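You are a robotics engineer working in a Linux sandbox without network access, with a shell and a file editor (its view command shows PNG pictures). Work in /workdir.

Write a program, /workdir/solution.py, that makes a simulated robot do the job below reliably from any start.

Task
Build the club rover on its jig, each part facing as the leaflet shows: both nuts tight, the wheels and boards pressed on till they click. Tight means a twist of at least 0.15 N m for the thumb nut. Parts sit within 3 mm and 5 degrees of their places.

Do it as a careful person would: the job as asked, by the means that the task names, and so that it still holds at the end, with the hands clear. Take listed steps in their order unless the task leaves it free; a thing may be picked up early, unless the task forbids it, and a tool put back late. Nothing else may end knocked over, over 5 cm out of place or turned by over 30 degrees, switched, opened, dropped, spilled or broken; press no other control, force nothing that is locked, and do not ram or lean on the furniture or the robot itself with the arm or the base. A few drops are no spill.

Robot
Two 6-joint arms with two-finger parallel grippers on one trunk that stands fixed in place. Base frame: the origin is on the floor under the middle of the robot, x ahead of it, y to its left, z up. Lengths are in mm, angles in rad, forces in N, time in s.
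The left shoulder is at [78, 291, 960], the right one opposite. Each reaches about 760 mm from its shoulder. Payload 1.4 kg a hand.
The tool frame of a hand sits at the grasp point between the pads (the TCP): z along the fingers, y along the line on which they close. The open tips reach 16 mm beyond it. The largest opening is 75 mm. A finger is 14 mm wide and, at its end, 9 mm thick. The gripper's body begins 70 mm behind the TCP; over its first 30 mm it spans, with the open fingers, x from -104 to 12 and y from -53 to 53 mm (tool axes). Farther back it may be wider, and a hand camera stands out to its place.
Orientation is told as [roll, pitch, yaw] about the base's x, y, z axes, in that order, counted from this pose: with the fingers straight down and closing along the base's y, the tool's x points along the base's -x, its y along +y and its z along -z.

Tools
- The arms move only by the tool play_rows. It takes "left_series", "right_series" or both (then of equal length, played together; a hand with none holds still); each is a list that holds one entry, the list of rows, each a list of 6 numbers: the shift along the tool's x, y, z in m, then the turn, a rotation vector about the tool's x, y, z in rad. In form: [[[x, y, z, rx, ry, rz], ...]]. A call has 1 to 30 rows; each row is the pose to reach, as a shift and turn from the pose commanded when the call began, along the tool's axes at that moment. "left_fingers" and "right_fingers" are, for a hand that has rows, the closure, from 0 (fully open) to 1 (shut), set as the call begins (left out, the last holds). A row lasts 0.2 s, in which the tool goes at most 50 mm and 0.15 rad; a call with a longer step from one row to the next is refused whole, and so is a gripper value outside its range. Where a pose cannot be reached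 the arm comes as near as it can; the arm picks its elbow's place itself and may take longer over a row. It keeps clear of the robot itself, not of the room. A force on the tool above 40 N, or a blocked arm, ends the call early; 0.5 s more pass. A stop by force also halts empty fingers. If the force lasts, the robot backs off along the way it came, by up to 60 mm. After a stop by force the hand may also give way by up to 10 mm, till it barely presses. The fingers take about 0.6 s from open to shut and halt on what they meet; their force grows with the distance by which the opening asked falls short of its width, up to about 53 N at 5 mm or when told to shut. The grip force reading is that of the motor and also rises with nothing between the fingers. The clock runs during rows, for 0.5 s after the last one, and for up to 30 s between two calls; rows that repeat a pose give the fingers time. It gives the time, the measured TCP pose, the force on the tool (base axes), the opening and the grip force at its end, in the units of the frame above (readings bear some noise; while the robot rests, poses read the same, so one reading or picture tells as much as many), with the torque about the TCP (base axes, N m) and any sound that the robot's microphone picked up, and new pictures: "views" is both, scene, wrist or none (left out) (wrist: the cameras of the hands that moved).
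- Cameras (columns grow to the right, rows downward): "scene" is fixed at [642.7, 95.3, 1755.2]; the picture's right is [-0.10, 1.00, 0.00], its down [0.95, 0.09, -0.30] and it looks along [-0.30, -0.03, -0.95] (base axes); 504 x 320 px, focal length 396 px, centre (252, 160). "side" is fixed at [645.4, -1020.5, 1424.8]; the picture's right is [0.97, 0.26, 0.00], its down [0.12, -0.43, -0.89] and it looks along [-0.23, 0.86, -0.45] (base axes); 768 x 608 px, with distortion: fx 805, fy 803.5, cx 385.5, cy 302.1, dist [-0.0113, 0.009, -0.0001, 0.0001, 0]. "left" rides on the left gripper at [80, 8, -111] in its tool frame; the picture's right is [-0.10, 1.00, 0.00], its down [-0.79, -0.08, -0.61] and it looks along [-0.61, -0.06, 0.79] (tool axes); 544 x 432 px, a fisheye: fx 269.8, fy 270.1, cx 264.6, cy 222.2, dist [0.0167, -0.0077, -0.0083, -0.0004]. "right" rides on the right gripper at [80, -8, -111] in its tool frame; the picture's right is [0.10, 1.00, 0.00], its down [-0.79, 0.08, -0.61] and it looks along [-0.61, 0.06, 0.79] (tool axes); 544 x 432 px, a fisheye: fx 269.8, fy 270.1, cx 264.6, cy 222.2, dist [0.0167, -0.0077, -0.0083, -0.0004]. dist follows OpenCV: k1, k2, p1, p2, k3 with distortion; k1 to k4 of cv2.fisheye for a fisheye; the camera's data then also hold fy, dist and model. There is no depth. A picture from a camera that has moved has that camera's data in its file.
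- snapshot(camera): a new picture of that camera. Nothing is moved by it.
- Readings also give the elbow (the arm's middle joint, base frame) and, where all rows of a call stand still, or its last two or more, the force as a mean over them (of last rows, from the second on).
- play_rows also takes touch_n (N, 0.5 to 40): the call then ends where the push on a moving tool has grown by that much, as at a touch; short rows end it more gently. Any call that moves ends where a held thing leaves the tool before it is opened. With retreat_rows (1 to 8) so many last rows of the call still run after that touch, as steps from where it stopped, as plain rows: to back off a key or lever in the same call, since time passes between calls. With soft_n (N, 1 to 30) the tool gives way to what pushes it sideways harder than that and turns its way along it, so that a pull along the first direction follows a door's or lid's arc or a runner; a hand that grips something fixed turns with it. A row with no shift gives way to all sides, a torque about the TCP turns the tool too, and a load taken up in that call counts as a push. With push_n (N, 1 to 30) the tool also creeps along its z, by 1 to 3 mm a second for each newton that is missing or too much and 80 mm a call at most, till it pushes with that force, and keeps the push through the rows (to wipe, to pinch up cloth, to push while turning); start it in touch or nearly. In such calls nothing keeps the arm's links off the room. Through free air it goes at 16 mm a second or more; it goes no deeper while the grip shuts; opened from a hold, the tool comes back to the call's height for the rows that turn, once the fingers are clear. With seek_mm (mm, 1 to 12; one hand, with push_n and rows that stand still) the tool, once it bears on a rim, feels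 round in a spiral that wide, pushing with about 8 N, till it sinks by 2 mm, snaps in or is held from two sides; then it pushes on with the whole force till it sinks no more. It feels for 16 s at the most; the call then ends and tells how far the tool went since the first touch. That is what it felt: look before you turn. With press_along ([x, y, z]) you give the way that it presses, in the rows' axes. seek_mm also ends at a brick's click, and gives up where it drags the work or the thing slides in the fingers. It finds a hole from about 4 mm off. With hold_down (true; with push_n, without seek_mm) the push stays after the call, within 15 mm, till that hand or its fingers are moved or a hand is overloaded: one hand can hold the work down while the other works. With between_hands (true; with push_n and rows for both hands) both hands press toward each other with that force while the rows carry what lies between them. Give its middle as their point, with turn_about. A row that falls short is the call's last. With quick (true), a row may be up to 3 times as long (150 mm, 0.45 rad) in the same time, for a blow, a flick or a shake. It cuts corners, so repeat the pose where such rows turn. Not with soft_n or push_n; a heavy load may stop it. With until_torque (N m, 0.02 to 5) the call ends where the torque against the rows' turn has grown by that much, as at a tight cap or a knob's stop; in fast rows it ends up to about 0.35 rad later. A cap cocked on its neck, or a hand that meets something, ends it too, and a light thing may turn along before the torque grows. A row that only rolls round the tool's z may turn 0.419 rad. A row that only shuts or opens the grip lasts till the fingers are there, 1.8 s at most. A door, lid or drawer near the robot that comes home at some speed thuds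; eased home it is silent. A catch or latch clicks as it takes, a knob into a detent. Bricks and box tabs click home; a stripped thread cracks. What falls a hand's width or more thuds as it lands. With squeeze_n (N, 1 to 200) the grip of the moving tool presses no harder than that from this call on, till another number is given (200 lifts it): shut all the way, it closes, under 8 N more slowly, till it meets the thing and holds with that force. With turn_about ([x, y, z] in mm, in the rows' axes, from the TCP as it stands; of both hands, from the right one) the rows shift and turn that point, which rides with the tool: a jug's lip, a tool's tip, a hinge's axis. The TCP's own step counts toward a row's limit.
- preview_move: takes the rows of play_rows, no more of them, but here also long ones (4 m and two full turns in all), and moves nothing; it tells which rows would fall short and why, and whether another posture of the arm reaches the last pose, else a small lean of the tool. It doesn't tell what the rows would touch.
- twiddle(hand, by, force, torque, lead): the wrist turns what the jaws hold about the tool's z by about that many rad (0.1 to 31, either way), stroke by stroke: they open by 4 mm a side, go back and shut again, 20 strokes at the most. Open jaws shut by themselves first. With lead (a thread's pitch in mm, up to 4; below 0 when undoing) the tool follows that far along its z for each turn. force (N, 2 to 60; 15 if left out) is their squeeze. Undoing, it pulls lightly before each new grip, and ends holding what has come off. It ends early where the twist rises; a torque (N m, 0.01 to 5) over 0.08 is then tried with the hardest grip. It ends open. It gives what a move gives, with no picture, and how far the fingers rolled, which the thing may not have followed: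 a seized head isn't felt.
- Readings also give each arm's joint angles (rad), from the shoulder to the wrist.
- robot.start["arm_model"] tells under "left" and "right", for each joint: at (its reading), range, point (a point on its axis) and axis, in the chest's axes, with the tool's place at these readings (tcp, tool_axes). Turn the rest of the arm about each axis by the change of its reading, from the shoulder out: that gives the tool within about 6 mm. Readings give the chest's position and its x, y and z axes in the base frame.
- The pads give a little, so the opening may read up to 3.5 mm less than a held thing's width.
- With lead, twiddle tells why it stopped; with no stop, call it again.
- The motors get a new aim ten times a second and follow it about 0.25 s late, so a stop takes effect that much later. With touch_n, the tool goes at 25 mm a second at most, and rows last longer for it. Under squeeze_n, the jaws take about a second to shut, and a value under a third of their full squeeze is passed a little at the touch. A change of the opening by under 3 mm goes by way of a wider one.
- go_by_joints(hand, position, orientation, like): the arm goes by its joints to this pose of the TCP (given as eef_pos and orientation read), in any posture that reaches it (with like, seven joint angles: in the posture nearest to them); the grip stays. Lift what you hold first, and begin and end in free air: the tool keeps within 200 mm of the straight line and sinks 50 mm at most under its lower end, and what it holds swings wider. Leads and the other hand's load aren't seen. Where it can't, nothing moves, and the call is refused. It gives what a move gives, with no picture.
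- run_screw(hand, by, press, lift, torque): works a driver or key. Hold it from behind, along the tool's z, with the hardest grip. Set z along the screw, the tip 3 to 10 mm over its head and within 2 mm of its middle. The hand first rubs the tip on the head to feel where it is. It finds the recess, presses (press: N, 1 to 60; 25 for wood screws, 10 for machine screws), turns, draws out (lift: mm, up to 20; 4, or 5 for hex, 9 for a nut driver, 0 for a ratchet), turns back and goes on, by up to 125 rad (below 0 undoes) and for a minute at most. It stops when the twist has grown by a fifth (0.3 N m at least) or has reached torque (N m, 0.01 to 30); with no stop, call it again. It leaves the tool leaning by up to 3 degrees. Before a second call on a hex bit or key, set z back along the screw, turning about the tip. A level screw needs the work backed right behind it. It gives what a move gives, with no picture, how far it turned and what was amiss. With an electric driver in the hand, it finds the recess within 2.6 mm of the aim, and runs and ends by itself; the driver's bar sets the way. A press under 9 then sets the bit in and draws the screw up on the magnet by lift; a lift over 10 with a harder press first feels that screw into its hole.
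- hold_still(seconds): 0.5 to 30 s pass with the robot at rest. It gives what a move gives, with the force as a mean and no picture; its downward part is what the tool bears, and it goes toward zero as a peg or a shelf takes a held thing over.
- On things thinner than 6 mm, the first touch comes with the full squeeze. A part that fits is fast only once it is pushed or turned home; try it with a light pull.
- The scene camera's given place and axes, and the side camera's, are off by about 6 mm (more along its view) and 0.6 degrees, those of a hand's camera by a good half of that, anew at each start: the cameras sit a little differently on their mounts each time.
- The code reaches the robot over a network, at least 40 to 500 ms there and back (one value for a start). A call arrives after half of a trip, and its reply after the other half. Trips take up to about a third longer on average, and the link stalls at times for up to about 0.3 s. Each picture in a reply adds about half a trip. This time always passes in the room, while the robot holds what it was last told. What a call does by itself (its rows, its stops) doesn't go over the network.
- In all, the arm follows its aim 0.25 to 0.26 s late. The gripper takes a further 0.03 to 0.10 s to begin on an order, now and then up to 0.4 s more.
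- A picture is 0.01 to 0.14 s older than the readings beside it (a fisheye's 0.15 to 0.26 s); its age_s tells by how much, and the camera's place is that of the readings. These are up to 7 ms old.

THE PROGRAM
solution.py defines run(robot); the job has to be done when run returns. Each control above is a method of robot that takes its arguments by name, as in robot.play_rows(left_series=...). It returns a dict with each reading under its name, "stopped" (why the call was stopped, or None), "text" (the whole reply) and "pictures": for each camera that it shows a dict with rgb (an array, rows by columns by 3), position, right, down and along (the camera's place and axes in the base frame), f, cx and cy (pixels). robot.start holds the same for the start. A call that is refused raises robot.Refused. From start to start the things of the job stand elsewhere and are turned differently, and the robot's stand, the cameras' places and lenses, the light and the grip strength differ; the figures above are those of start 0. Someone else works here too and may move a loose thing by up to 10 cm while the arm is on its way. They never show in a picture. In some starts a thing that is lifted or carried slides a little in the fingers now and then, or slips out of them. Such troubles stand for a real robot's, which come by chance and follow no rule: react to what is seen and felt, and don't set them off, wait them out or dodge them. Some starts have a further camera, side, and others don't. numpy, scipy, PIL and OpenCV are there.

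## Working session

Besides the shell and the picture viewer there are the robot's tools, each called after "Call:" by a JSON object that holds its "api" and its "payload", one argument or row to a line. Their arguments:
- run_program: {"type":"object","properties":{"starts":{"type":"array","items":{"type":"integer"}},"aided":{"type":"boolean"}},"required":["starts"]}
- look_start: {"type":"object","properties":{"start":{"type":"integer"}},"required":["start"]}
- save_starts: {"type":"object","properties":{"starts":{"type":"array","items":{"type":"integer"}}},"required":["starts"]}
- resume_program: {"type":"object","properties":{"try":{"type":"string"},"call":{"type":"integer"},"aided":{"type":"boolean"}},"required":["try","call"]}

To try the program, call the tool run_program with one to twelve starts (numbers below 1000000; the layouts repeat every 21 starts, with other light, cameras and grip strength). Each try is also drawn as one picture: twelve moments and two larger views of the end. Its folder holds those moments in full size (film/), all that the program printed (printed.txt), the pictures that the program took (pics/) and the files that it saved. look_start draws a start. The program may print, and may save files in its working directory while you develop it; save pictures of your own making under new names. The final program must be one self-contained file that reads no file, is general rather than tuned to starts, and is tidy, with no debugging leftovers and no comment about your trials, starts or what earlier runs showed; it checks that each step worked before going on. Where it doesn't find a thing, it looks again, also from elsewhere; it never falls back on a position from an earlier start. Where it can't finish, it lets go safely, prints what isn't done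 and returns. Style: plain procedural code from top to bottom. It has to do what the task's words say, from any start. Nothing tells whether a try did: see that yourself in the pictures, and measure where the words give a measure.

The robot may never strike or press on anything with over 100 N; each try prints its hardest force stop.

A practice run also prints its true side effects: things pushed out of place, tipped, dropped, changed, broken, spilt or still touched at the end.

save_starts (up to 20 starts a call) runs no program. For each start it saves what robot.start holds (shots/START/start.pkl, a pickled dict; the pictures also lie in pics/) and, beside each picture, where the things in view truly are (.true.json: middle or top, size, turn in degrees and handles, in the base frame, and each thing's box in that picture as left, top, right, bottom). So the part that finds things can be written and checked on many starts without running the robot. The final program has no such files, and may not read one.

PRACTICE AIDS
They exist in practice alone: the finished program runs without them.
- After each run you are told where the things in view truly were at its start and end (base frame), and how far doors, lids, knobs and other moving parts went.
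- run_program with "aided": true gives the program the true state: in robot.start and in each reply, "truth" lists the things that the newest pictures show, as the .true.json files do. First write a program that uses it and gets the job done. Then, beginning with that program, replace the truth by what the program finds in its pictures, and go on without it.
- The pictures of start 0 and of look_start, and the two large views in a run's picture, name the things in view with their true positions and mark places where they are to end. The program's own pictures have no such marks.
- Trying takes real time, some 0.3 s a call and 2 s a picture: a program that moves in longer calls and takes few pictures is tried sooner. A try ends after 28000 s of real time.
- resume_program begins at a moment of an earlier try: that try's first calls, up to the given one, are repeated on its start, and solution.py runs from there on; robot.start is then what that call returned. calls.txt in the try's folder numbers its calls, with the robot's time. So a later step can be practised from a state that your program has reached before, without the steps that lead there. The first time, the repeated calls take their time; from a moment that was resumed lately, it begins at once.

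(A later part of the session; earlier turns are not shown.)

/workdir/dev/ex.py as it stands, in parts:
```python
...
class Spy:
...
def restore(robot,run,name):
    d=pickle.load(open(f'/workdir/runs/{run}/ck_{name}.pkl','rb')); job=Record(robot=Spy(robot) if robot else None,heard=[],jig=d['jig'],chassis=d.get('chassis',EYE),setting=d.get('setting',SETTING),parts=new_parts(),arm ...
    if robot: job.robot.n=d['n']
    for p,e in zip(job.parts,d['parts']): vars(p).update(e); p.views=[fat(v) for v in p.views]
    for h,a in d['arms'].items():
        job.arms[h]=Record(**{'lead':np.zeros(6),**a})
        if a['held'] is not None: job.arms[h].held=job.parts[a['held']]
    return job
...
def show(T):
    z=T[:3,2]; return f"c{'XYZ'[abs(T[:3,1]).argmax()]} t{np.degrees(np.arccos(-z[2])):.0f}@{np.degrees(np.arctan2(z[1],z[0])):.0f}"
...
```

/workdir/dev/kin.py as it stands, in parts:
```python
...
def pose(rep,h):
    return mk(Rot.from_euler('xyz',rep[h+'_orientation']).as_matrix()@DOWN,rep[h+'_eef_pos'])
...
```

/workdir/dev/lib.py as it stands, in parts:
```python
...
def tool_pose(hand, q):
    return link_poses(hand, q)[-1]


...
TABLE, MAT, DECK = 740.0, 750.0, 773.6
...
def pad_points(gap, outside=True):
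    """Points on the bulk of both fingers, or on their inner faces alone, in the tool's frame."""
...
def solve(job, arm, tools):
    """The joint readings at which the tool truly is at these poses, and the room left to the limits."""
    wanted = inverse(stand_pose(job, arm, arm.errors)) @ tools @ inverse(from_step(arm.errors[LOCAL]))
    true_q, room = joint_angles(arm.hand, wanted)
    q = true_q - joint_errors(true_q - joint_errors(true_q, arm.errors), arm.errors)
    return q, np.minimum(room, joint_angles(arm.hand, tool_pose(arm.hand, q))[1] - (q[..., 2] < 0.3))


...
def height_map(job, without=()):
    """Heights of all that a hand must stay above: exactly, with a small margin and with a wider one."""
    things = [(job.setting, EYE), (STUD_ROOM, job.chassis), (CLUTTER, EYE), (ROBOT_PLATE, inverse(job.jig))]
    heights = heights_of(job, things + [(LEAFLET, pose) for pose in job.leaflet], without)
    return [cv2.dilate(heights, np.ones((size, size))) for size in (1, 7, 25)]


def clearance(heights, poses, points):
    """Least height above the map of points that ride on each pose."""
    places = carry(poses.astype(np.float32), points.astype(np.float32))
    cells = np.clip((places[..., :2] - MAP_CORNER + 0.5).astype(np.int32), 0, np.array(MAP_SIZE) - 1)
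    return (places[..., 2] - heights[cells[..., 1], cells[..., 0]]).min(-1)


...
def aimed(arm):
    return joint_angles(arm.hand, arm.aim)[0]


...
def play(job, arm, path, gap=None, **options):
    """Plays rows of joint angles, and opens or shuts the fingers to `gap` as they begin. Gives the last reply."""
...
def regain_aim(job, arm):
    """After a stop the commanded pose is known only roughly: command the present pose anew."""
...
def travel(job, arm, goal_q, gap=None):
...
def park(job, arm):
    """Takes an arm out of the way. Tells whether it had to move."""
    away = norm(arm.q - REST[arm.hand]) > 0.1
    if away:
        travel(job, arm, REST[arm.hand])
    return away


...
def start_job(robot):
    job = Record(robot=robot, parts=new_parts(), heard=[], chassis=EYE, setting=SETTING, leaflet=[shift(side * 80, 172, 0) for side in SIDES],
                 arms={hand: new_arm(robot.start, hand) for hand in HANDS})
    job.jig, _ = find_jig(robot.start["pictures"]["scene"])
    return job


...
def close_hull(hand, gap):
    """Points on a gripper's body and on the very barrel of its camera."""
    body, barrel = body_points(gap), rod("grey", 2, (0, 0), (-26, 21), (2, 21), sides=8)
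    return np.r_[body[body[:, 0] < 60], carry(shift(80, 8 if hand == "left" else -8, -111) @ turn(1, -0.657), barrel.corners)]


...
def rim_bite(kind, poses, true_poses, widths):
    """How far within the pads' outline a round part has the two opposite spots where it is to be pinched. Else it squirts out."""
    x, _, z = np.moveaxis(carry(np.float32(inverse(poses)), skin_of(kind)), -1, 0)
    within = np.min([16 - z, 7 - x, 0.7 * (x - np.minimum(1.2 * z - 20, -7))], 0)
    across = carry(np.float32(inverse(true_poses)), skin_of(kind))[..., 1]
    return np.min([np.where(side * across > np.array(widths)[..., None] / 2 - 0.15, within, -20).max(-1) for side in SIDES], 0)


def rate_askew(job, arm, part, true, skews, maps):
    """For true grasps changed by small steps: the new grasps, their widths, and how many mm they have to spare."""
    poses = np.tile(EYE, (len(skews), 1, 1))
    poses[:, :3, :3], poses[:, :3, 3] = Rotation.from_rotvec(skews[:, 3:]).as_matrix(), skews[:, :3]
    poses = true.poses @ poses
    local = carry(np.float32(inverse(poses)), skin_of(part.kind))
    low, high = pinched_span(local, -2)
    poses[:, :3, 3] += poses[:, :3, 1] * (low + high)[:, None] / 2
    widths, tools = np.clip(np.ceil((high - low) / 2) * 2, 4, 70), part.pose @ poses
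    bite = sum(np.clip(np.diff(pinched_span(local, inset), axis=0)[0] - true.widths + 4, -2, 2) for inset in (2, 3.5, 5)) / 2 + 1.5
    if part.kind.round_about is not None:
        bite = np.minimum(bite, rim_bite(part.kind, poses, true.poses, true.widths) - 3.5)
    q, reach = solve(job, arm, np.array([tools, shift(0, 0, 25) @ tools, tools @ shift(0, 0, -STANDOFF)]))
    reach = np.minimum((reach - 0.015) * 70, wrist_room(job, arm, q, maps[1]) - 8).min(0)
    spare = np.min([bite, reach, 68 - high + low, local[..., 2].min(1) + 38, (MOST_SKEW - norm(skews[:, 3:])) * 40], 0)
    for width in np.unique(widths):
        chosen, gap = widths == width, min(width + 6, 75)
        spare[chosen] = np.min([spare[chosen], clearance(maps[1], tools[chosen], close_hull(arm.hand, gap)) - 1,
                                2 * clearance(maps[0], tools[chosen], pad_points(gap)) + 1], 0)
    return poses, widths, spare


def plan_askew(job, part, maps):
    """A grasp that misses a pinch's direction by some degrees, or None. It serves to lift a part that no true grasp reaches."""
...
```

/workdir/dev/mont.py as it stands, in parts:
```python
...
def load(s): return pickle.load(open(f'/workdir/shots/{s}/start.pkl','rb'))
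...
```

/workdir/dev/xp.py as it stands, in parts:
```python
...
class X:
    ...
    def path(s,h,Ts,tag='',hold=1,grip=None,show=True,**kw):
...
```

```bash
cd /workdir/dev; export OMP_NUM_THREADS=1 OPENBLAS_NUM_THREADS=1; sed -n 262,272p /workdir/runs/051_start258/calls.txt | cut -c1-250; python3 - <<'E'
from ex import *
T=pickle.load(open('/workdir/runs/051_start258/trace.pkl','rb'))
p=None
for t in T:
    if t.hand=='left':
        if 258<=t.n<=352 and t.aim[2]<0.75:
            print(t.n,f'{t.t-p.t:.1f}',t.who[:18].ljust(18),t.rows,'aim',t.aim[1:4].round(3),'step',(t.aim-p.aim)[1:4].round(3),'err',(t.q-t.aim)[1:4].round(3),'dz',(t.actual-t.cmd)[2,3].round(1))
        p=t
E
```

```text
262 570.2 s snapshot
263 579.9 s play_rows
264 580.6 s snapshot
265 582.5 s play_rows
266 583.9 s play_rows
267 586.0 s play_rows
268 586.9 s play_rows
269 588.1 s play_rows
270 589.0 s go_by_joints
271 591.0 s play_rows
272 592.6 s play_rows
259 3.2 travel<look_from<v 7 aim [1.22 0.68 0.22] step [-0.06  0.07 -0.04] err [ 0.   -0.    0.01] dz -2.6
261 4.7 travel<look_from<v 7 aim [1.12 0.65 0.46] step [-0.11 -0.03  0.24] err [-0.    0.02 -0.01] dz -5.7
265 2.6 creep<close_on<pic 4 aim [1.37 0.69 0.09] step [ 0.15 -0.25  0.1 ] err [-0.01  0.02 -0.02] dz 3.3
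266 1.4 creep<hover<close_ 4 aim [1.53 0.4  0.23] step [ 0.16 -0.3   0.14] err [-0.08  0.09 -0.11] dz 39.2
267 2.1 creep<hover<close_ 7 aim [1.55 0.37 0.26] step [ 0.02 -0.02  0.03] err [-0.05  0.07 -0.09] dz 19.5
268 0.9 creep<hover<close_ 3 aim [1.52 0.47 0.16] step [-0.03  0.09 -0.1 ] err [0. 0. 0.] dz 0.0
269 1.2 stay<recover<set_b 2 aim [1.52 0.47 0.16] step [-0.  0. -0.] err [-0.01 -0.02 -0.  ] dz 16.2
276 2.6 travel<look_from<v 5 aim [1.25 0.63 0.24] step [ 0.09 -0.16  0.08] err [ 0.02 -0.04  0.01] dz 2.8
280 2.5 creep<close_on<pic 4 aim [1.35 0.69 0.09] step [ 0.13 -0.23  0.11] err [-0.01  0.02 -0.01] dz 1.2
281 1.8 creep<hover<close_ 5 aim [1.53 0.37 0.24] step [ 0.18 -0.33  0.15] err [-0.06  0.01 -0.1 ] dz 51.3
282 1.4 creep<hover<close_ 10 aim [1.5  0.46 0.15] step [-0.04  0.09 -0.1 ] err [0. 0. 0.] dz 0.0
283 1.2 stay<recover<set_b 2 aim [1.5  0.46 0.15] step [-0.  0. -0.] err [ 0.01 -0.02  0.01] dz 1.0
290 2.8 travel<look_from<v 5 aim [1.25 0.63 0.24] step [ 0.08 -0.14  0.07] err [-0.03  0.04 -0.02] dz 5.6
294 2.7 creep<close_on<pic 4 aim [1.35 0.72 0.07] step [ 0.13 -0.21  0.08] err [ 0.   -0.02  0.01] dz 3.9
295 1.6 creep<hover<close_ 5 aim [1.5  0.45 0.19] step [ 0.15 -0.26  0.12] err [-0.04  0.01 -0.06] dz 33.8
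296 2.1 creep<hover<close_ 7 aim [1.52 0.45 0.22] step [ 0.02 -0.01  0.03] err [-0.02  0.02 -0.04] dz 15.1
297 0.8 creep<hover<close_ 3 aim [1.52 0.46 0.19] step [ 0.    0.01 -0.04] err [0. 0. 0.] dz 0.0
298 1.0 stay<recover<set_b 2 aim [1.52 0.46 0.19] step [-0.  0. -0.] err [-0.03  0.02 -0.02] dz 14.0
305 3.6 travel<look_from<v 9 aim [1.23 0.63 0.3 ] step [ 0.09 -0.17  0.11] err [-0.01  0.02 -0.02] dz 3.8
313 3.6 travel<look_from<v 7 aim [1.28 0.63 0.25] step [ 0.19 -0.46  0.27] err [-0.01  0.02 -0.  ] dz -5.2
315 3.1 travel<look_from<v 7 aim [1.22 0.69 0.21] step [-0.06  0.07 -0.04] err [ 0.01  0.01 -0.  ] dz -7.5
319 2.6 creep<close_on<pic 4 aim [1.36 0.69 0.08] step [ 0.14 -0.24  0.1 ] err [-0.01  0.02 -0.01] dz 1.3
320 1.6 creep<hover<close_ 5 aim [1.52 0.4  0.21] step [ 0.16 -0.3   0.14] err [-0.05  0.01 -0.08] dz 43.1
321 1.7 creep<hover<close_ 9 aim [1.51 0.45 0.15] step [-0.01  0.06 -0.06] err [0. 0. 0.] dz 0.0
322 1.2 stay<recover<set_b 2 aim [1.51 0.45 0.15] step [0. 0. 0.] err [ 0.   -0.01  0.  ] dz 4.1
329 2.8 travel<look_from<v 5 aim [1.25 0.62 0.24] step [ 0.08 -0.14  0.07] err [-0.01  0.03 -0.02] dz 3.3
333 2.5 creep<close_on<pic 4 aim [1.36 0.7  0.08] step [ 0.13 -0.23  0.09] err [-0.01  0.01 -0.01] dz 3.6
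334 1.7 creep<hover<close_ 5 aim [1.52 0.41 0.21] step [ 0.16 -0.29  0.13] err [-0.06  0.07 -0.09] dz 28.6
335 1.7 creep<hover<close_ 6 aim [1.5  0.46 0.16] step [-0.02  0.05 -0.06] err [0. 0. 0.] dz 0.0
336 1.0 stay<recover<set_b 2 aim [1.5  0.46 0.16] step [-0.  0. -0.] err [ 0.01 -0.03  0.01] dz 3.2
343 2.7 travel<look_from<v 5 aim [1.25 0.63 0.24] step [ 0.08 -0.14  0.07] err [ 0.01 -0.02  0.01] dz 1.6
347 2.5 creep<close_on<pic 4 aim [1.36 0.7  0.08] step [ 0.13 -0.23  0.09] err [-0.01  0.01 -0.01] dz 1.1
348 1.7 creep<hover<close_ 5 aim [1.53 0.38 0.23] step [ 0.17 -0.31  0.14] err [-0.07  0.08 -0.11] dz 32.3
349 1.9 creep<hover<close_ 7 aim [1.5  0.48 0.14] step [-0.03  0.09 -0.09] err [0. 0. 0.] dz 0.0
350 1.2 stay<recover<set_b 2 aim [1.5  0.48 0.14] step [ 0. -0.  0.] err [-0.02  0.01  0.  ] dz 6.4
```

```bash
cd /workdir; cat > solution.py <<'E'
import sys; sys.path.insert(0,'/workdir/dev')
from ex import *
def run(robot):
    job=start_job(Spy(robot))
    T={t.n:t for t in pickle.load(open('/workdir/runs/051_start258/trace.pkl','rb'))}
    arm=job.arms['left']
    for a in job.arms.values(): park(job,a)
    def go(q,n,tag):
        try: play(job,arm,np.linspace(aimed(arm),q,n+1)[1:])
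        except Trouble as e: print(e)
        r=job.robot.last
        print(tag,r['time_s'],'aim',np.round(aimed(arm)[1:4],3).tolist(),'err',np.round((arm.q-aimed(arm))[1:4],3).tolist(),'J',r['left_joint angles'],'d',(tool_pose('left',arm.q)-arm.aim)[:3,3].round(1),'F',r['left_wrist_force'])
        regain_aim(job,arm)
    for up in (0.25,0):
        d=np.array([0,-up,0,up*0,0,0])
        travel(job,arm,T[259].aim+d,36)
        go(T[263].aim+d,7,'263'); go(T[265].aim+d,4,'265'); go(T[266].aim+d,4,'266')
        for k in range(3): go(T[266].aim+d,3,'stay')
        robot.snapshot(camera='scene'); robot.snapshot(camera='left')
        if 'side' in robot.start['pictures']: robot.snapshot(camera='side')
        go(T[263].aim+d,12,'back'); go(T[265].aim+d,8,'265')
        for s in np.linspace(0,1,7)[1:]: go(T[265].aim*(1-s)+s*T[266].aim+d,3,f'slow{s:.1f}')
        go(T[263].aim+d,12,'back')
E
```

```text
(no output)
```

Call:
{"api": "run_program", "payload": {
  "starts": [258]
}}

```text
start 258: the program ran to its end; ended at 68 s after 47 calls; force stops 5, the hardest at 40 N; side effects: none; picture: runs/052_start258/film.png
truly, at the start (base frame, mm): battery holder middle [554.0, 268.0, 757.0], turned -10.0 degrees; gear motor middle [556.0, 132.0, 761.0], turned 39.0 degrees; gear motor middle [335.0, -90.0, 761.0], turned 50.0 degrees; motor clamp middle [626.0, 208.0, 762.0], turned -135.0 degrees; thumb nut middle [619.0, 95.0, 757.0], turned 94.0 degrees; thumb nut middle [774.0, 225.0, 747.0], turned 104.0 degrees; drive wheel middle [657.0, 36.0, 778.0], turned 135.0 degrees; drive wheel middle [431.0, -191.0, 778.0], turned -45.0 degrees; controller board middle [259.0, -43.0, 756.0], turned -28.0 degrees; line sensor middle [377.0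, -339.0, 762.0], turned -21.0 degrees; sonar module middle [474.0, -152.0, 758.0], turned 38.0 degrees; rover chassis middle [499.0, -32.0, 787.0], turned -135.0 degrees; green work board middle [492.0, -25.0, 757.0], turned -135.0 degrees; knurled nut middle [264.0, -399.0, 757.0], turned 135.0 degrees; rover leaflet middle [669.0, -257.0, 873.0], turned -133.0 degrees
truly, at the end (base frame, mm): battery holder middle [554.0, 268.0, 757.0], turned -10.0 degrees; gear motor middle [556.0, 132.0, 761.0], turned 39.0 degrees; gear motor middle [335.0, -90.0, 761.0], turned 51.0 degrees; motor clamp middle [638.0, 201.0, 762.0], turned -136.0 degrees; thumb nut middle [619.0, 95.0, 757.0], turned 94.0 degrees; thumb nut middle [774.0, 225.0, 747.0], turned 104.0 degrees; drive wheel middle [657.0, 36.0, 778.0], turned 135.0 degrees; drive wheel middle [431.0, -191.0, 778.0], turned -45.0 degrees; controller board middle [259.0, -43.0, 756.0], turned -28.0 degrees; line sensor middle [377.0, -339.0, 762.0], turned -21.0 degrees; sonar module middle [474.0, -152.0, 758.0], turned 38.0 degrees; red banana plug middle [834.0, 170.0, 746.0], turned 49.0 degrees; red banana plug middle [863.0, 198.0, 746.0], turned 72.0 degrees; yellow banana plug middle [880.0, 215.0, 746.0], turned -140.0 degrees; yellow banana plug middle [908.0, 243.0, 746.0], turned 46.0 degrees; black banana plug middle [925.0, 260.0, 746.0], turned 67.0 degrees
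row 3 (left hand): the force on the tool passed its limit at 40 N (the readings are from after the stop); the commanded pose is now the measured one
stay 47.4 aim [1.493, 0.472, 0.136] err [0.0, 0.0, 0.0] J [0.129, 1.494, 0.0, 0.469, 0.138, 1.669, 0.117] d [ 0. -0.  0.] F [8.3, -1.7, -2.9]
 >> 30 ['stopped in row 3 (left hand): the force on the tool passed its limit at 40 N (the readings are from after the stop); the commanded pose is now the mea'] the left arm was stopped: stopped in row 3 (left hand): the force on the tool passed its limit at 40 N (the readings are from after the stop); the commanded pose is now the measured one
stay 49.8 aim [1.486, 0.47, 0.106] err [0.0, 0.0, 0.0] J [0.133, 1.487, 0.0, 0.468, 0.108, 1.67, 0.115] d [ 0. -0. -0.] F [12.5, -1.5, -3.2]
back 54.2 aim [1.217, 0.939, -0.015] err [0.01, -0.014, 0.004] J [0.127, 1.229, 0.0, 0.925, -0.012, 1.663, 0.101] d [ 1.1 -1.5 -1.6] F [11.4, -1.7, -1.3]
265 56.5 aim [1.37, 0.692, 0.085] err [-0.012, 0.011, -0.012] J [0.129, 1.358, 0.0, 0.702, 0.073, 1.669, 0.101] d [ 1.3 -1.5  5.7] F [-10.2, 1.0, 1.9]
slow0.2 57.7 aim [1.397, 0.643, 0.108] err [-0.001, -0.005, -0.007] J [0.129, 1.395, 0.0, 0.639, 0.101, 1.669, 0.106] d [ 2.4 -1.2  4.3] F [-11.8, 0.9, 2.5]
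slow0.3 59.0 aim [1.423, 0.593, 0.131] err [-0.008, 0.009, -0.014] J [0.129, 1.417, 0.0, 0.599, 0.119, 1.669, 0.106] d [ 1.8 -1.2  4.5] F [-5.8, 1.1, 2.1]
slow0.5 60.2 aim [1.45, 0.544, 0.155] err [-0.008, 0.006, -0.015] J [0.127, 1.443, 0.0, 0.55, 0.14, 1.669, 0.106] d [ 2.6 -1.2  5.6] F [-18.4, 1.1, 3.5]
slow0.7 61.4 aim [1.476, 0.494, 0.178] err [-0.027, 0.04, -0.03] J [0.127, 1.452, 0.0, 0.531, 0.15, 1.669, 0.105] d [ 1.5 -0.7  6.7] F [9.6, -2.1, -2.3]
slow0.8 62.7 aim [1.503, 0.445, 0.201] err [-0.02, 0.032, -0.027] J [0.127, 1.482, 0.0, 0.478, 0.175, 1.669, 0.106] d [ 1.5 -1.9  5. ] F [-15.1, 2.4, 1.7]
 >> 39 ['stopped in row 3 (left hand): the force on the tool passed its limit at 40 N (the readings are from after the stop); the commanded pose is now the mea'] the left arm was stopped: stopped in row 3 (left hand): the force on the tool passed its limit at 40 N (the readings are from after the stop); the commanded pose is now the measured one
slow1.0 64.2 aim [1.5, 0.483, 0.163] err [0.0, 0.0, 0.0] J [0.131, 1.503, 0.0, 0.478, 0.166, 1.669, 0.108] d [0. 0. 0.] F [16.5, -1.8, -4.9]
back 68.3 aim [1.217, 0.939, -0.015] err [0.009, 0.001, 0.004] J [0.126, 1.227, 0.0, 0.941, -0.01, 1.663, 0.103] d [-2.5 -0.2 -7.2] F [19.4, -2.7, -4.4]
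```

```bash
cd /workdir; cut -c1-260 runs/052_start258/printed.txt; ls runs/052_start258/pics
```

```text
263 15.3 aim [0.967, 0.939, -0.015] err [0.0, 0.012, -0.002] J [0.127, 0.967, 0.0, 0.949, -0.016, 1.66, 0.094] d [-1.7 -1.4 -5.4] F [12.0, -2.1, 1.1]
265 16.9 aim [1.12, 0.692, 0.085] err [-0.013, 0.019, -0.012] J [0.129, 1.107, 0.0, 0.712, 0.072, 1.669, 0.105] d [-1.  -1.   2.7] F [-15.4, 1.3, -1.7]
266 18.5 aim [1.28, 0.396, 0.225] err [-0.014, 0.003, -0.025] J [0.127, 1.262, 0.0, 0.403, 0.197, 1.667, 0.103] d [ 2.4 -2.2 14.1] F [-13.3, 1.8, 0.7]
stay 19.7 aim [1.28, 0.396, 0.225] err [-0.027, 0.049, -0.025] J [0.127, 1.253, 0.0, 0.443, 0.199, 1.667, 0.103] d [-1.3 -1.9  2. ] F [-20.6, 2.2, -3.3]
stay 21.0 aim [1.28, 0.396, 0.225] err [-0.027, 0.066, -0.025] J [0.127, 1.255, 0.0, 0.459, 0.201, 1.667, 0.103] d [-2.8 -1.3 -5.9] F [-30.7, 4.7, -3.7]
stay 22.2 aim [1.28, 0.396, 0.225] err [-0.027, 0.066, -0.026] J [0.127, 1.255, 0.0, 0.459, 0.201, 1.667, 0.103] d [-2.8 -1.3 -6. ] F [-30.4, 3.9, -4.1]
 >> 12 ['stopped in row 2 (left hand): the force on the tool passed its limit at 40 N (the readings are from after the stop); the commanded pose is now the mea'] the left arm was stopped: stopped in row 2 (left hand): the force on the tool passed its limit at 
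back 23.7 aim [1.27, 0.471, 0.201] err [0.0, 0.0, 0.0] J [0.129, 1.271, 0.0, 0.469, 0.202, 1.667, 0.103] d [0. 0. 0.] F [16.5, -1.5, 0.9]
265 26.8 aim [1.12, 0.692, 0.085] err [0.012, -0.02, 0.008] J [0.129, 1.131, 0.0, 0.675, 0.091, 1.672, 0.106] d [ 1.3 -0.4 -0.7] F [13.1, -0.9, 2.5]
slow0.2 28.0 aim [1.147, 0.643, 0.108] err [-0.01, 0.015, -0.01] J [0.129, 1.136, 0.0, 0.658, 0.096, 1.67, 0.106] d [-0.4 -0.3  2.8] F [-7.7, 0.5, -0.3]
slow0.3 29.3 aim [1.173, 0.593, 0.131] err [-0.013, 0.016, -0.013] J [0.127, 1.161, 0.0, 0.607, 0.119, 1.67, 0.106] d [-0.1 -0.1  4.9] F [-6.6, -0.1, -0.9]
slow0.5 30.5 aim [1.2, 0.544, 0.155] err [-0.014, 0.02, -0.013] J [0.129, 1.187, 0.0, 0.562, 0.141, 1.672, 0.106] d [-0.5 -0.9  3.6] F [-10.1, 1.1, -1.4]
slow0.7 31.7 aim [1.226, 0.494, 0.178] err [-0.009, 0.008, -0.01] J [0.127, 1.218, 0.0, 0.501, 0.168, 1.67, 0.106] d [ 0.5 -0.5  5.1] F [-17.1, 2.5, -1.5]
slow0.8 33.0 aim [1.253, 0.445, 0.201] err [-0.024, 0.038, -0.023] J [0.127, 1.232, 0.0, 0.476, 0.183, 1.67, 0.106] d [-0.7 -0.4  4.4] F [-0.8, -0.8, -0.2]
slow1.0 34.2 aim [1.28, 0.396, 0.225] err [-0.033, 0.055, -0.033] J [0.127, 1.248, 0.0, 0.447, 0.194, 1.67, 0.106] d [-0.8 -1.   5.1] F [-2.7, 1.0, -0.5]
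back 37.2 aim [0.967, 0.939, -0.015] err [0.01, -0.011, 0.009] J [0.127, 0.977, 0.0, 0.929, -0.009, 1.663, 0.098] d [ 0.4 -1.  -3.9] F [14.5, -1.7, 0.7]
263 41.1 aim [1.217, 0.939, -0.015] err [0.012, -0.003, 0.001] J [0.129, 1.23, 0.0, 0.934, -0.012, 1.663, 0.099] d [-1.7 -2.3 -6.9] F [12.8, -2.0, -2.4]
265 42.6 aim [1.37, 0.692, 0.085] err [-0.005, 0.011, -0.009] J [0.129, 1.363, 0.0, 0.705, 0.075, 1.669, 0.103] d [-0.2 -1.   0.7] F [-13.5, 1.1, 2.6]
266 44.2 aim [1.53, 0.396, 0.225] err [-0.019, -0.056, -0.051] J [0.129, 1.511, 0.0, 0.337, 0.175, 1.672, 0.11] d [20.6 -4.7 47.5] F [-9.3, 0.5, 7.8]
 >> 26 ['stopped in row 3 (left hand): the force on the tool passed its limit at 40 N (the readings are from after the stop); the commanded pose is now the mea'] the left arm was stopped: stopped in row 3 (left hand): the force on the tool passed its limit at 
stay 45.4 aim [1.466, 0.448, 0.103] err [0.0, 0.0, 0.0] J [0.129, 1.463, 0.0, 0.456, 0.098, 1.67, 0.11] d [-0.  0.  0.] F [-14.6, 1.7, -2.8]
 >> 28 ['stopped in row 3 (left hand): the force on the tool passed its limit at 40 N (the readings are from after the stop); the commanded pose is now the mea'] the left arm was stopped: stopped in row 3 (left hand): the force on the tool passed its limit at 
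stay 47.4 aim [1.493, 0.472, 0.136] err [0.0, 0.0, 0.0] J [0.129, 1.494, 0.0, 0.469, 0.138, 1.669, 0.117] d [ 0. -0.  0.] F [8.3, -1.7, -2.9]
 >> 30 ['stopped in row 3 (left hand): the force on the tool passed its limit at 40 N (the readings are from after the stop); the commanded pose is now the mea'] the left arm was stopped: stopped in row 3 (left hand): the force on the tool passed its limit at 
stay 49.8 aim [1.486, 0.47, 0.106] err [0.0, 0.0, 0.0] J [0.133, 1.487, 0.0, 0.468, 0.108, 1.67, 0.115] d [ 0. -0. -0.] F [12.5, -1.5, -3.2]
back 54.2 aim [1.217, 0.939, -0.015] err [0.01, -0.014, 0.004] J [0.127, 1.229, 0.0, 0.925, -0.012, 1.663, 0.101] d [ 1.1 -1.5 -1.6] F [11.4, -1.7, -1.3]
265 56.5 aim [1.37, 0.692, 0.085] err [-0.012, 0.011, -0.012] J [0.129, 1.358, 0.0, 0.702, 0.073, 1.669, 0.101] d [ 1.3 -1.5  5.7] F [-10.2, 1.0, 1.9]
slow0.2 57.7 aim [1.397, 0.643, 0.108] err [-0.001, -0.005, -0.007] J [0.129, 1.395, 0.0, 0.639, 0.101, 1.669, 0.106] d [ 2.4 -1.2  4.3] F [-11.8, 0.9, 2.5]
slow0.3 59.0 aim [1.423, 0.593, 0.131] err [-0.008, 0.009, -0.014] J [0.129, 1.417, 0.0, 0.599, 0.119, 1.669, 0.106] d [ 1.8 -1.2  4.5] F [-5.8, 1.1, 2.1]
slow0.5 60.2 aim [1.45, 0.544, 0.155] err [-0.008, 0.006, -0.015] J [0.127, 1.443, 0.0, 0.55, 0.14, 1.669, 0.106] d [ 2.6 -1.2  5.6] F [-18.4, 1.1, 3.5]
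slow0.7 61.4 aim [1.476, 0.494, 0.178] err [-0.027, 0.04, -0.03] J [0.127, 1.452, 0.0, 0.531, 0.15, 1.669, 0.105] d [ 1.5 -0.7  6.7] F [9.6, -2.1, -2.3]
slow0.8 62.7 aim [1.503, 0.445, 0.201] err [-0.02, 0.032, -0.027] J [0.127, 1.482, 0.0, 0.478, 0.175, 1.669, 0.106] d [ 1.5 -1.9  5. ] F [-15.1, 2.4, 1.7]
 >> 39 ['stopped in row 3 (left hand): the force on the tool passed its limit at 40 N (the readings are from after the stop); the commanded pose is now the mea'] the left arm was stopped: stopped in row 3 (left hand): the force on the tool passed its limit at 
slow1.0 64.2 aim [1.5, 0.483, 0.163] err [0.0, 0.0, 0.0] J [0.131, 1.503, 0.0, 0.478, 0.166, 1.669, 0.108] d [0. 0. 0.] F [16.5, -1.8, -4.9]
back 68.3 aim [1.217, 0.939, -0.015] err [0.009, 0.001, 0.004] J [0.126, 1.227, 0.0, 0.941, -0.01, 1.663, 0.103] d [-2.5 -0.2 -7.2] F [19.4, -2.7, -4.4]
000_left.json
000_left.png
000_right.json
000_right.png
000_scene.json
000_scene.png
000_side.json
000_side.png
015_scene.json
015_scene.png
016_left.json
016_left.png
017_side.json
017_side.png
042_scene.json
042_scene.png
043_left.json
043_left.png
044_side.json
044_side.png
```

```bash
cd /workdir/dev; export OMP_NUM_THREADS=1 OPENBLAS_NUM_THREADS=1; ls ../runs | tail -40 | tr '\n' ' '; grep -n "thumb nut" ../runs/*start237/log.txt | head -20 | cut -c1-200; cat > t48.py <<'E'
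from ex import *
job=restore(None,'051_start258','5')
part=job.parts[4]; print(part.pose.round(2), MAT, TABLE)
import re,inspect
src=inspect.getsource(lib.rate_askew)
for a,b in ((0.015,70),(0.04,100),(0.055,100)):
    exec(src.replace('(reach - 0.015) * 70',f'(reach - {a}) * {b}'),vars(lib))
    for tries in (0,1):
        part.tries=tries
        maps=height_map(job,[part]); m=plan_askew(job,part,maps) or job.askew
        T=part.pose@m.grasp; q,r=solve(job,m.arm,T)
        print(a,m.arm.hand,show(T),'spare',round(m.spare,1),'w',m.width,'slope',np.degrees(np.arcsin(T[2,1])).round(),'tcp',T[:3,3].round(1),'q',q.round(2),'rim',rim_bite(part.kind,m.grasp,m.true.grasp,m.true.width).round(1),'hull',clearance(maps[1],T,close_hull('left',m.width+6)).round(1),'pad',clearance(maps[0],T,pad_points(m.width+6)).round(1))
E
python3 t48.py
```

```text
039_start218 039_start219 039_start220 039_start223 039_start224 039_start225 040_start221 040_start226 040_start227 040_start228 040_start229 040_start230 041_start210 041_start216 041_start224 041_start227 042_start210 042_start216 042_start219 042_start223 042_start227 042_start230 043_start216 044_start216 045_start231 045_start234 046_start237 046_start246 047_start257 047_start261 047_start265 047_start272 048_start257 049_start256 049_start271 051_start254 051_start258 051_start260 051_start262 052_start258 43: closely left thumb nut [-377.   11.  746.] [0.7  1.75 1.29]
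44:## left thumb nut left 24.0 cY t53@137 LOOSE 2.4 7.8 t 341.1
46:the left thumb nut is not between the fingers; trying again
47: closely left thumb nut [-377.   12.  746.] [0.7  1.62 1.49]
48:## left thumb nut left 24.0 cX t55@128 LOOSE 0.5 9.3 t 370.9
50: closely left thumb nut [-385.   17.  746.] [0.69 1.94 1.41]
51:## left thumb nut left 24.0 cY t53@133 LOOSE 1.6 9.2 t 401.0
53:the left thumb nut is not between the fingers; trying again
54: closely left thumb nut [-385.   16.  747.] [0.63 1.4  1.45]
55:## left thumb nut left 26.0 cX t56@124 LOOSE 0.5 10.5 t 434.6
57:the left thumb nut is not between the fingers; trying again
58: closely left thumb nut [-390.   20.  747.] [0.74 1.97 1.61]
59:## left thumb nut left 26.0 cX t60@107 LOOSE 0.2 11.1 t 470.7
61:the left thumb nut is not between the fingers; trying again
62: >> 218 ['left hand out of reach, approached as far as the arm can: row 1 (row 1: the arm is stretched; short by 0.0 mm and 0.07 rad)']  closely left thumb nut [-391.   22.  746.] [0.7  1.82 1.25]
63:## left thumb nut left 26.0 cX t60@108 LOOSE 0.2 11.0 t 504.8
65: closely left thumb nut [-394.   31.  747.] [0.76 2.07 1.73]
66:## left thumb nut left 26.0 cX t60@113 LOOSE -0.7 12.1 t 529.7
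68: closely left thumb nut [-394.   33.  747.] [0.74 1.81 1.23]
69:## left thumb nut left 26.0 cX t59@125 LOOSE -1.2 12.9 t 554.5
[[  -0.32    0.95   -0.   -377.37]
 [  -0.95   -0.32    0.     14.35]
 [   0.      0.      1.    746.11]
 [   0.      0.      0.      1.  ]] 750.0 740.0
0.015 left cY t53@134 spare 0.2 w 24.0 slope -6.0 tcp [-371.6    7.6  759.8] q [-0.11  1.52  0.42  0.21 -0.06 -0.17] rim 3.8 hull 1.2 pad 1.1
0.015 left cY t54@137 spare -0.7 w 24.0 slope -1.0 tcp [-370.9    8.1  761.5] q [-0.13  1.5   0.45  0.18 -0.13 -0.1 ] rim 2.8 hull 0.4 pad 0.6
0.04 left cY t53@131 spare -0.0 w 24.0 slope -10.0 tcp [-371.6    6.6  760.1] q [-0.09  1.48  0.51  0.15 -0.02 -0.2 ] rim 3.5 hull 1.1 pad 0.9
0.04 left cY t54@129 spare -0.5 w 24.0 slope -10.0 tcp [-371.5    5.8  760.6] q [-0.08  1.47  0.53  0.14  0.03 -0.17] rim 3.0 hull 1.2 pad -0.3
0.055 left cY t54@131 spare -0.1 w 24.0 slope -12.0 tcp [-371.4    6.2  759.7] q [-0.09  1.46  0.54  0.14 -0.   -0.24] rim 3.4 hull 1.1 pad -0.2
0.055 left cX t54@129 spare -0.6 w 24.0 slope -8.0 tcp [-372.1    6.3  761.6] q [-0.09  1.47  0.52  0.14  0.03 -0.13] rim 3.0 hull 1.1 pad 0.1
```

View /workdir/runs/052_start258/pics/044_side.png

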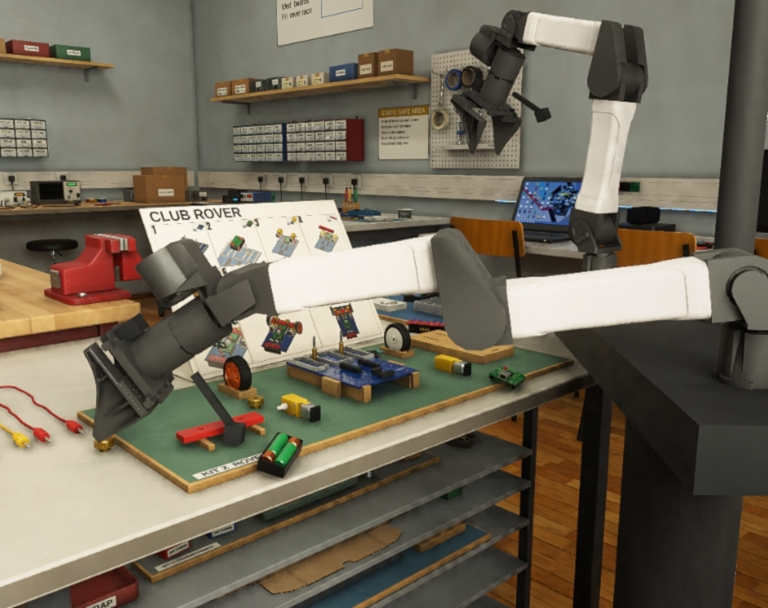

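```bash
cd /workdir; ls runs/051_start258 runs/051_start258/film; cat dev/pl.py; cat dev/sm.py; grep -h -A14 "^## sonar.*\(c. t[0-9]*@.* c. t\)" runs/04[5-9]*/log.txt runs/051*/log.txt | grep -E "^## |push" | cut -c1-150 | head -90
```

```text
runs/051_start258:
calls.txt
ck_0.pkl
ck_1.pkl
ck_10.pkl
ck_11.pkl
ck_2.pkl
ck_3.pkl
ck_4.pkl
ck_5.pkl
ck_6.pkl
ck_7.pkl
ck_8.pkl
ck_9.pkl
ck_E.pkl
film
film.png
log.txt
pics
printed.txt
solution.py
trace.pkl
views.pkl

runs/051_start258/film:
00_0s.png
01_45s.png
02_130s.png
03_183s.png
04_263s.png
05_367s.png
06_580s.png
07_803s.png
08_996s.png
09_1164s.png
10_1433s.png
11_1649s.png
from ex import *
import glob,time
RUN={int(d.split('start')[1])%21:d.split('/')[-1] for d in sorted(glob.glob('/workdir/runs/039_*')+glob.glob('/workdir/runs/040_*'))}
LEAF=pickle.load(open('/workdir/dev/leaf.pkl','rb'))
def job_for(s):
    job=restore(None,RUN[s],'L') if s in RUN else restore(None,{2:'037_start2',7:'038_start7',12:'038_start12'}[s],'0')
    job.leaflet=LEAF.get(s,job.leaflet)
    for a in job.arms.values(): a.q=REST[a.hand].copy(); a.aim=tool_pose(a.hand,a.q)
    return job
def desc(m):
    if m is None: return 'NONE'

    if m.true: return f'{m.cost:.1f} LOOSE {m.arm.hand[0].upper()}{m.width:.0f}/{m.true.width:.0f} {show(m.start@m.grasp)} {apart(m.grasp,m.true.grasp)[1]:.0f}deg'
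    o=f"{getattr(m,'cost',0):.1f} {m.arm.hand[0].upper()}{m.width:.0f} {show(m.start@m.grasp)}"
    if not hasattr(m,'goal'): return o+' LIFT'
    return o+f'>{show(m.goal@m.grasp)}'+(' OVER '+desc(m.taker) if getattr(m,'taker',None) else '' if m.final else ' LAY')
if __name__=='__main__':
  ks=eval(sys.argv[1])
  for s in eval(sys.argv[2]):
    job=job_for(s)
    for k,p in enumerate(job.parts):
        if k in ks and p.pose is not None:
            t=time.time(); m=plan_move(job,p) or plan_fetch(job,p)
            if m is None or m.cost>5 or len(ks)<4: print(s,k,p.name,desc(m),f'{time.time()-t:.0f}s',flush=True)
        p.pose=p.home
import sys,glob,re
for r in sorted(glob.glob(f'/workdir/runs/{sys.argv[1]}*')):
    print('==',r.split('/')[-1]); out=[]; cur=''
    for l in open(r+'/log.txt'):
        l=l.rstrip()
        notes=[m for m in re.findall(r">> \d+ \[.*?\]",l) if ('heard: snap' not in m or 'pop' in m) and 'torque grew' not in m]
        if l.startswith('##'):
            if 'over to' in l: cur+=' OVER'+l[10:]
            else: out.append(cur); cur=re.sub(r'\.\d$','',l[3:]).replace('thumb ','').replace(' holder','')
        elif l.startswith(' closely'): cur+=' c'
        elif l.startswith('  hover'): cur+=' +' if 'True' in l[-8:] else ' -'
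        elif l.startswith(' END') or ' END ' in l: cur+=' END'+re.sub(r'\s+',' ',re.search(r'END (\S+ \[.*?\])',l).group(1)).replace('[ ','[')
        elif l.startswith('  push') or l.startswith(' >>') and 'push' in l: cur+=' p'+re.findall(r'push (\S+)',l)[-1]
        elif l.startswith(' [') and 'TIGHT' in l: cur+=' '+''.join('S' if 'STOP' in s else '.' for s in re.findall(r'\[\d+ .*?\]',l))+l[l.index('TIGHT')+5:].split(' t ')[0]
        g=re.search(r'grip (\S+) \d+ \[(.*?)\]',l)
        if g:
            v=[abs(float(x)) for x in g.group(2).split()]
            if max(v[:3])>4.5 or max(v[3:])>7 or float(g.group(1))<.33: cur+=f' slid({g.group(1)},{max(v[:3])},{max(v[3:])})'
        for n in notes: cur+=' '+n[:110]
        m=re.search(r'((the|a|no) [a-z][^\]]*; trying again)|GAVE UP.*|Traceback.*|^\w*Error.*',l)
        if m: cur+=' !!'+m.group(0)[:140]
        if l.startswith('DONE'): cur+='\nDONE '+''.join('1' if 'True' in x else '0' for x in l.split('),'))+l[l.rindex(' t '):]
    print('\n'.join(out+[cur]))
## sonar right 21.0 cX t10@90 cX t55@145 6.8 t 1047.9
## over to 13.4 cZ t51@18 cY t10@1
  push 4.0 [ 0.5 -1.4  2.4]  push 7.5 [ 0.5 -2.2  1.5] >> 504 ['heard: snap']   push 10.5 [-0.  -1.4 -2.2] snap
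## sonar right 15.8 cY t21@-2 cZ t50@-116 8.7 t 1234.3
## sonar right 15.8 cY t31@-154 cX t32@-113 11.8 t 1266.2
## over to 13.4 cY t73@149 cY t20@180
## sonar left 15.8 cX t45@55 cZ t72@64 7.1 t 1325.3
## over to 13.4 cY t55@-128 cY t55@180
  push 4.0 [-1.6  0.3  4.4]  push 7.4 [-1.4 -0.2  3.4]
## sonar left 45.1 cX t29@90 cX t30@90 0.9 t 1417.9
  push 4.0 [-0.3 -1.   1.4]  push 7.5 [-0.8 -2.1  0.4] >> 681 ['heard: snap']   push 10.5 [-1.4 -2.4 -2.3] snap
## sonar right 21.0 cY t40@173 cX t59@-140 8.3 t 1541.7
## sonar right 21.0 cX t0@-144 cY t0@-130 11.5 t 1571.1
## sonar right 21.0 cY t15@-0 cX t38@-150 6.9 t 1622.6
## over to 13.4 cZ t71@73 cY t40@-180
  push 4.0 [ 2.7 -0.3  2.3]  push 7.5 [ 4.  -0.3  0.9]  push 10.5 [ 4.3 -0.8  0.2]  push 13.0 [ 5.3 -0.  -0.2]
## sonar right 21.0 cX t50@103 cX t55@143 6.5 t 1901.3
## over to 13.4 cZ t75@-25 cY t55@1
  push 4.0 [-0.6  0.4  3. ]  push 7.3 [-1.8  1.6  1.4]
## sonar right 45.1 cX t31@90 cX t30@91 0.9 t 1992.4
 >> 866 ['heard: snap']   push 4.0 [ 0.9 -1.1 -1.7] snap
## sonar right 21.0 cX t10@68 cY t35@-159 11.0 t 1495.8
## over to 13.4 cZ t76@80 cY t35@0
## sonar right 21.0 cX t45@119 cY t53@-170 6.6 t 1560.9
## over to 13.4 cZ t70@15 cY t50@0
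  push 4.0 [ 1.2 -0.5  4.5]  push 7.5 [ 0.7 -1.2  3.2]  push 8.5 [ 1.6 -2.3  2.7]
## sonar right 45.1 cX t1@103 cX t0@-133 0.5 t 1677.5
  push 4.0 [0.6 1.2 1.1]  push 7.5 [ 1.1  1.1 -1.2] >> 713 ['heard: snap']   push 10.5 [ 0.8  0.7 -3.6] snap
## sonar right 21.0 cY t20@-150 cX t81@98 6.6 t 1173.2
## over to 13.4 cY t45@1 cY t5@0
  push 4.0 [0.5 0.5 2.8]  push 7.5 [ 1.1 -0.1  1. ] >> 506 ['heard: snap']   push 10.5 [ 0.5  0.2 -2.2] snap
## sonar right 21.0 cY t25@30 cZ t49@-169 6.7 t 1276.8
## over to 13.4 cZ t49@52 cY t0@23
  push 4.0 [-0.2 -0.2  3.6]  push 7.5 [ 0.9 -0.6  1.8]  push 10.5 [ 0.9 -0.6  0.1]  push 13.0 [ 1.6 -1.2 -0.8]
## sonar left 45.1 cX t12@84 cX t10@90 0.3 t 1372.6
 >> 681 ['heard: snap']   push 4.0 [ 0.3 -0.3 -0.7] snap
## sonar left 45.1 cX t0@162 cX t0@-60 11.7 t 1695.8
## sonar right 21.0 cY t5@31 cY t51@161 8.0 t 1751.5
## over to 13.4 cX t47@31 cY t55@1
  push 4.0 [-0.6 -0.5  3.3]  push 7.5 [-1.1 -1.8  1.3]  push 7.6 [-1.1 -2.3  0.9]
## sonar left 45.1 cX t1@18 cX t0@135 0.5 t 1849.2
  push 4.0 [-0.3 -1.6  0.3]  push 7.5 [-0.4 -3.4 -1.2] >> 853 ['heard: snap']   push 10.5 [-0.9 -3.9 -4.1] snap
## sonar right 15.8 cX t45@78 cZ t52@144 9.5 t 1253.1
## over to 13.4 cX t41@20 cY t15@1
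  push 4.0 [ 0.8 -0.5  4.4]  push 7.5 [ 0.4 -0.1  3.7]  push 10.5 [ 0.6 -0.5  2.6]  push 13.0 [ 0.9 -1.2  1.8]
## sonar right 21.0 cY t25@-179 cX t34@150 7.3 t 1339.8
## over to 13.4 cY t64@20 cY t5@1
  push 4.0 [-1.7  0.1  3.6]  push 7.5 [-2.4  0.1  1.2]  push 10.5 [-2.2  0.2  0.8]  push 13.0 [-0.2 -0.2 -0.5]
## sonar right 45.1 cX t60@95 cX t5@-88 1.8 t 1590.0
  push 4.0 [-0.3  0.7  4.9] pop  push 7.5 [-0.4 -1.2  2.6] pop >> 795 ['heard: snap']   push 10.5 [-0.6  1.   0.4] pop snap
## sonar right 21.0 cX t45@60 cY t57@-170 6.6 t 1432.3
## over to 13.4 cZ t66@13 cY t50@1
  push 4.0 [-0.7 -0.5  2.9]  push 7.5 [-1.4 -0.6  0.4] >> 594 ['heard: snap']   push 10.4 [-2.3 -1.4 -3.5] snap
## sonar right 21.0 cY t0@-146 cY t30@-154 7.6 t 1192.2
## over to 13.4 cZ t62@51 cY t55@0
  push 4.0 [-0.7 -0.7  3.4]  push 7.5 [-1.6 -0.2  0.8] >> 498 ['heard: snap']   push 10.2 [-2.4 -1.1 -3.3] snap
```

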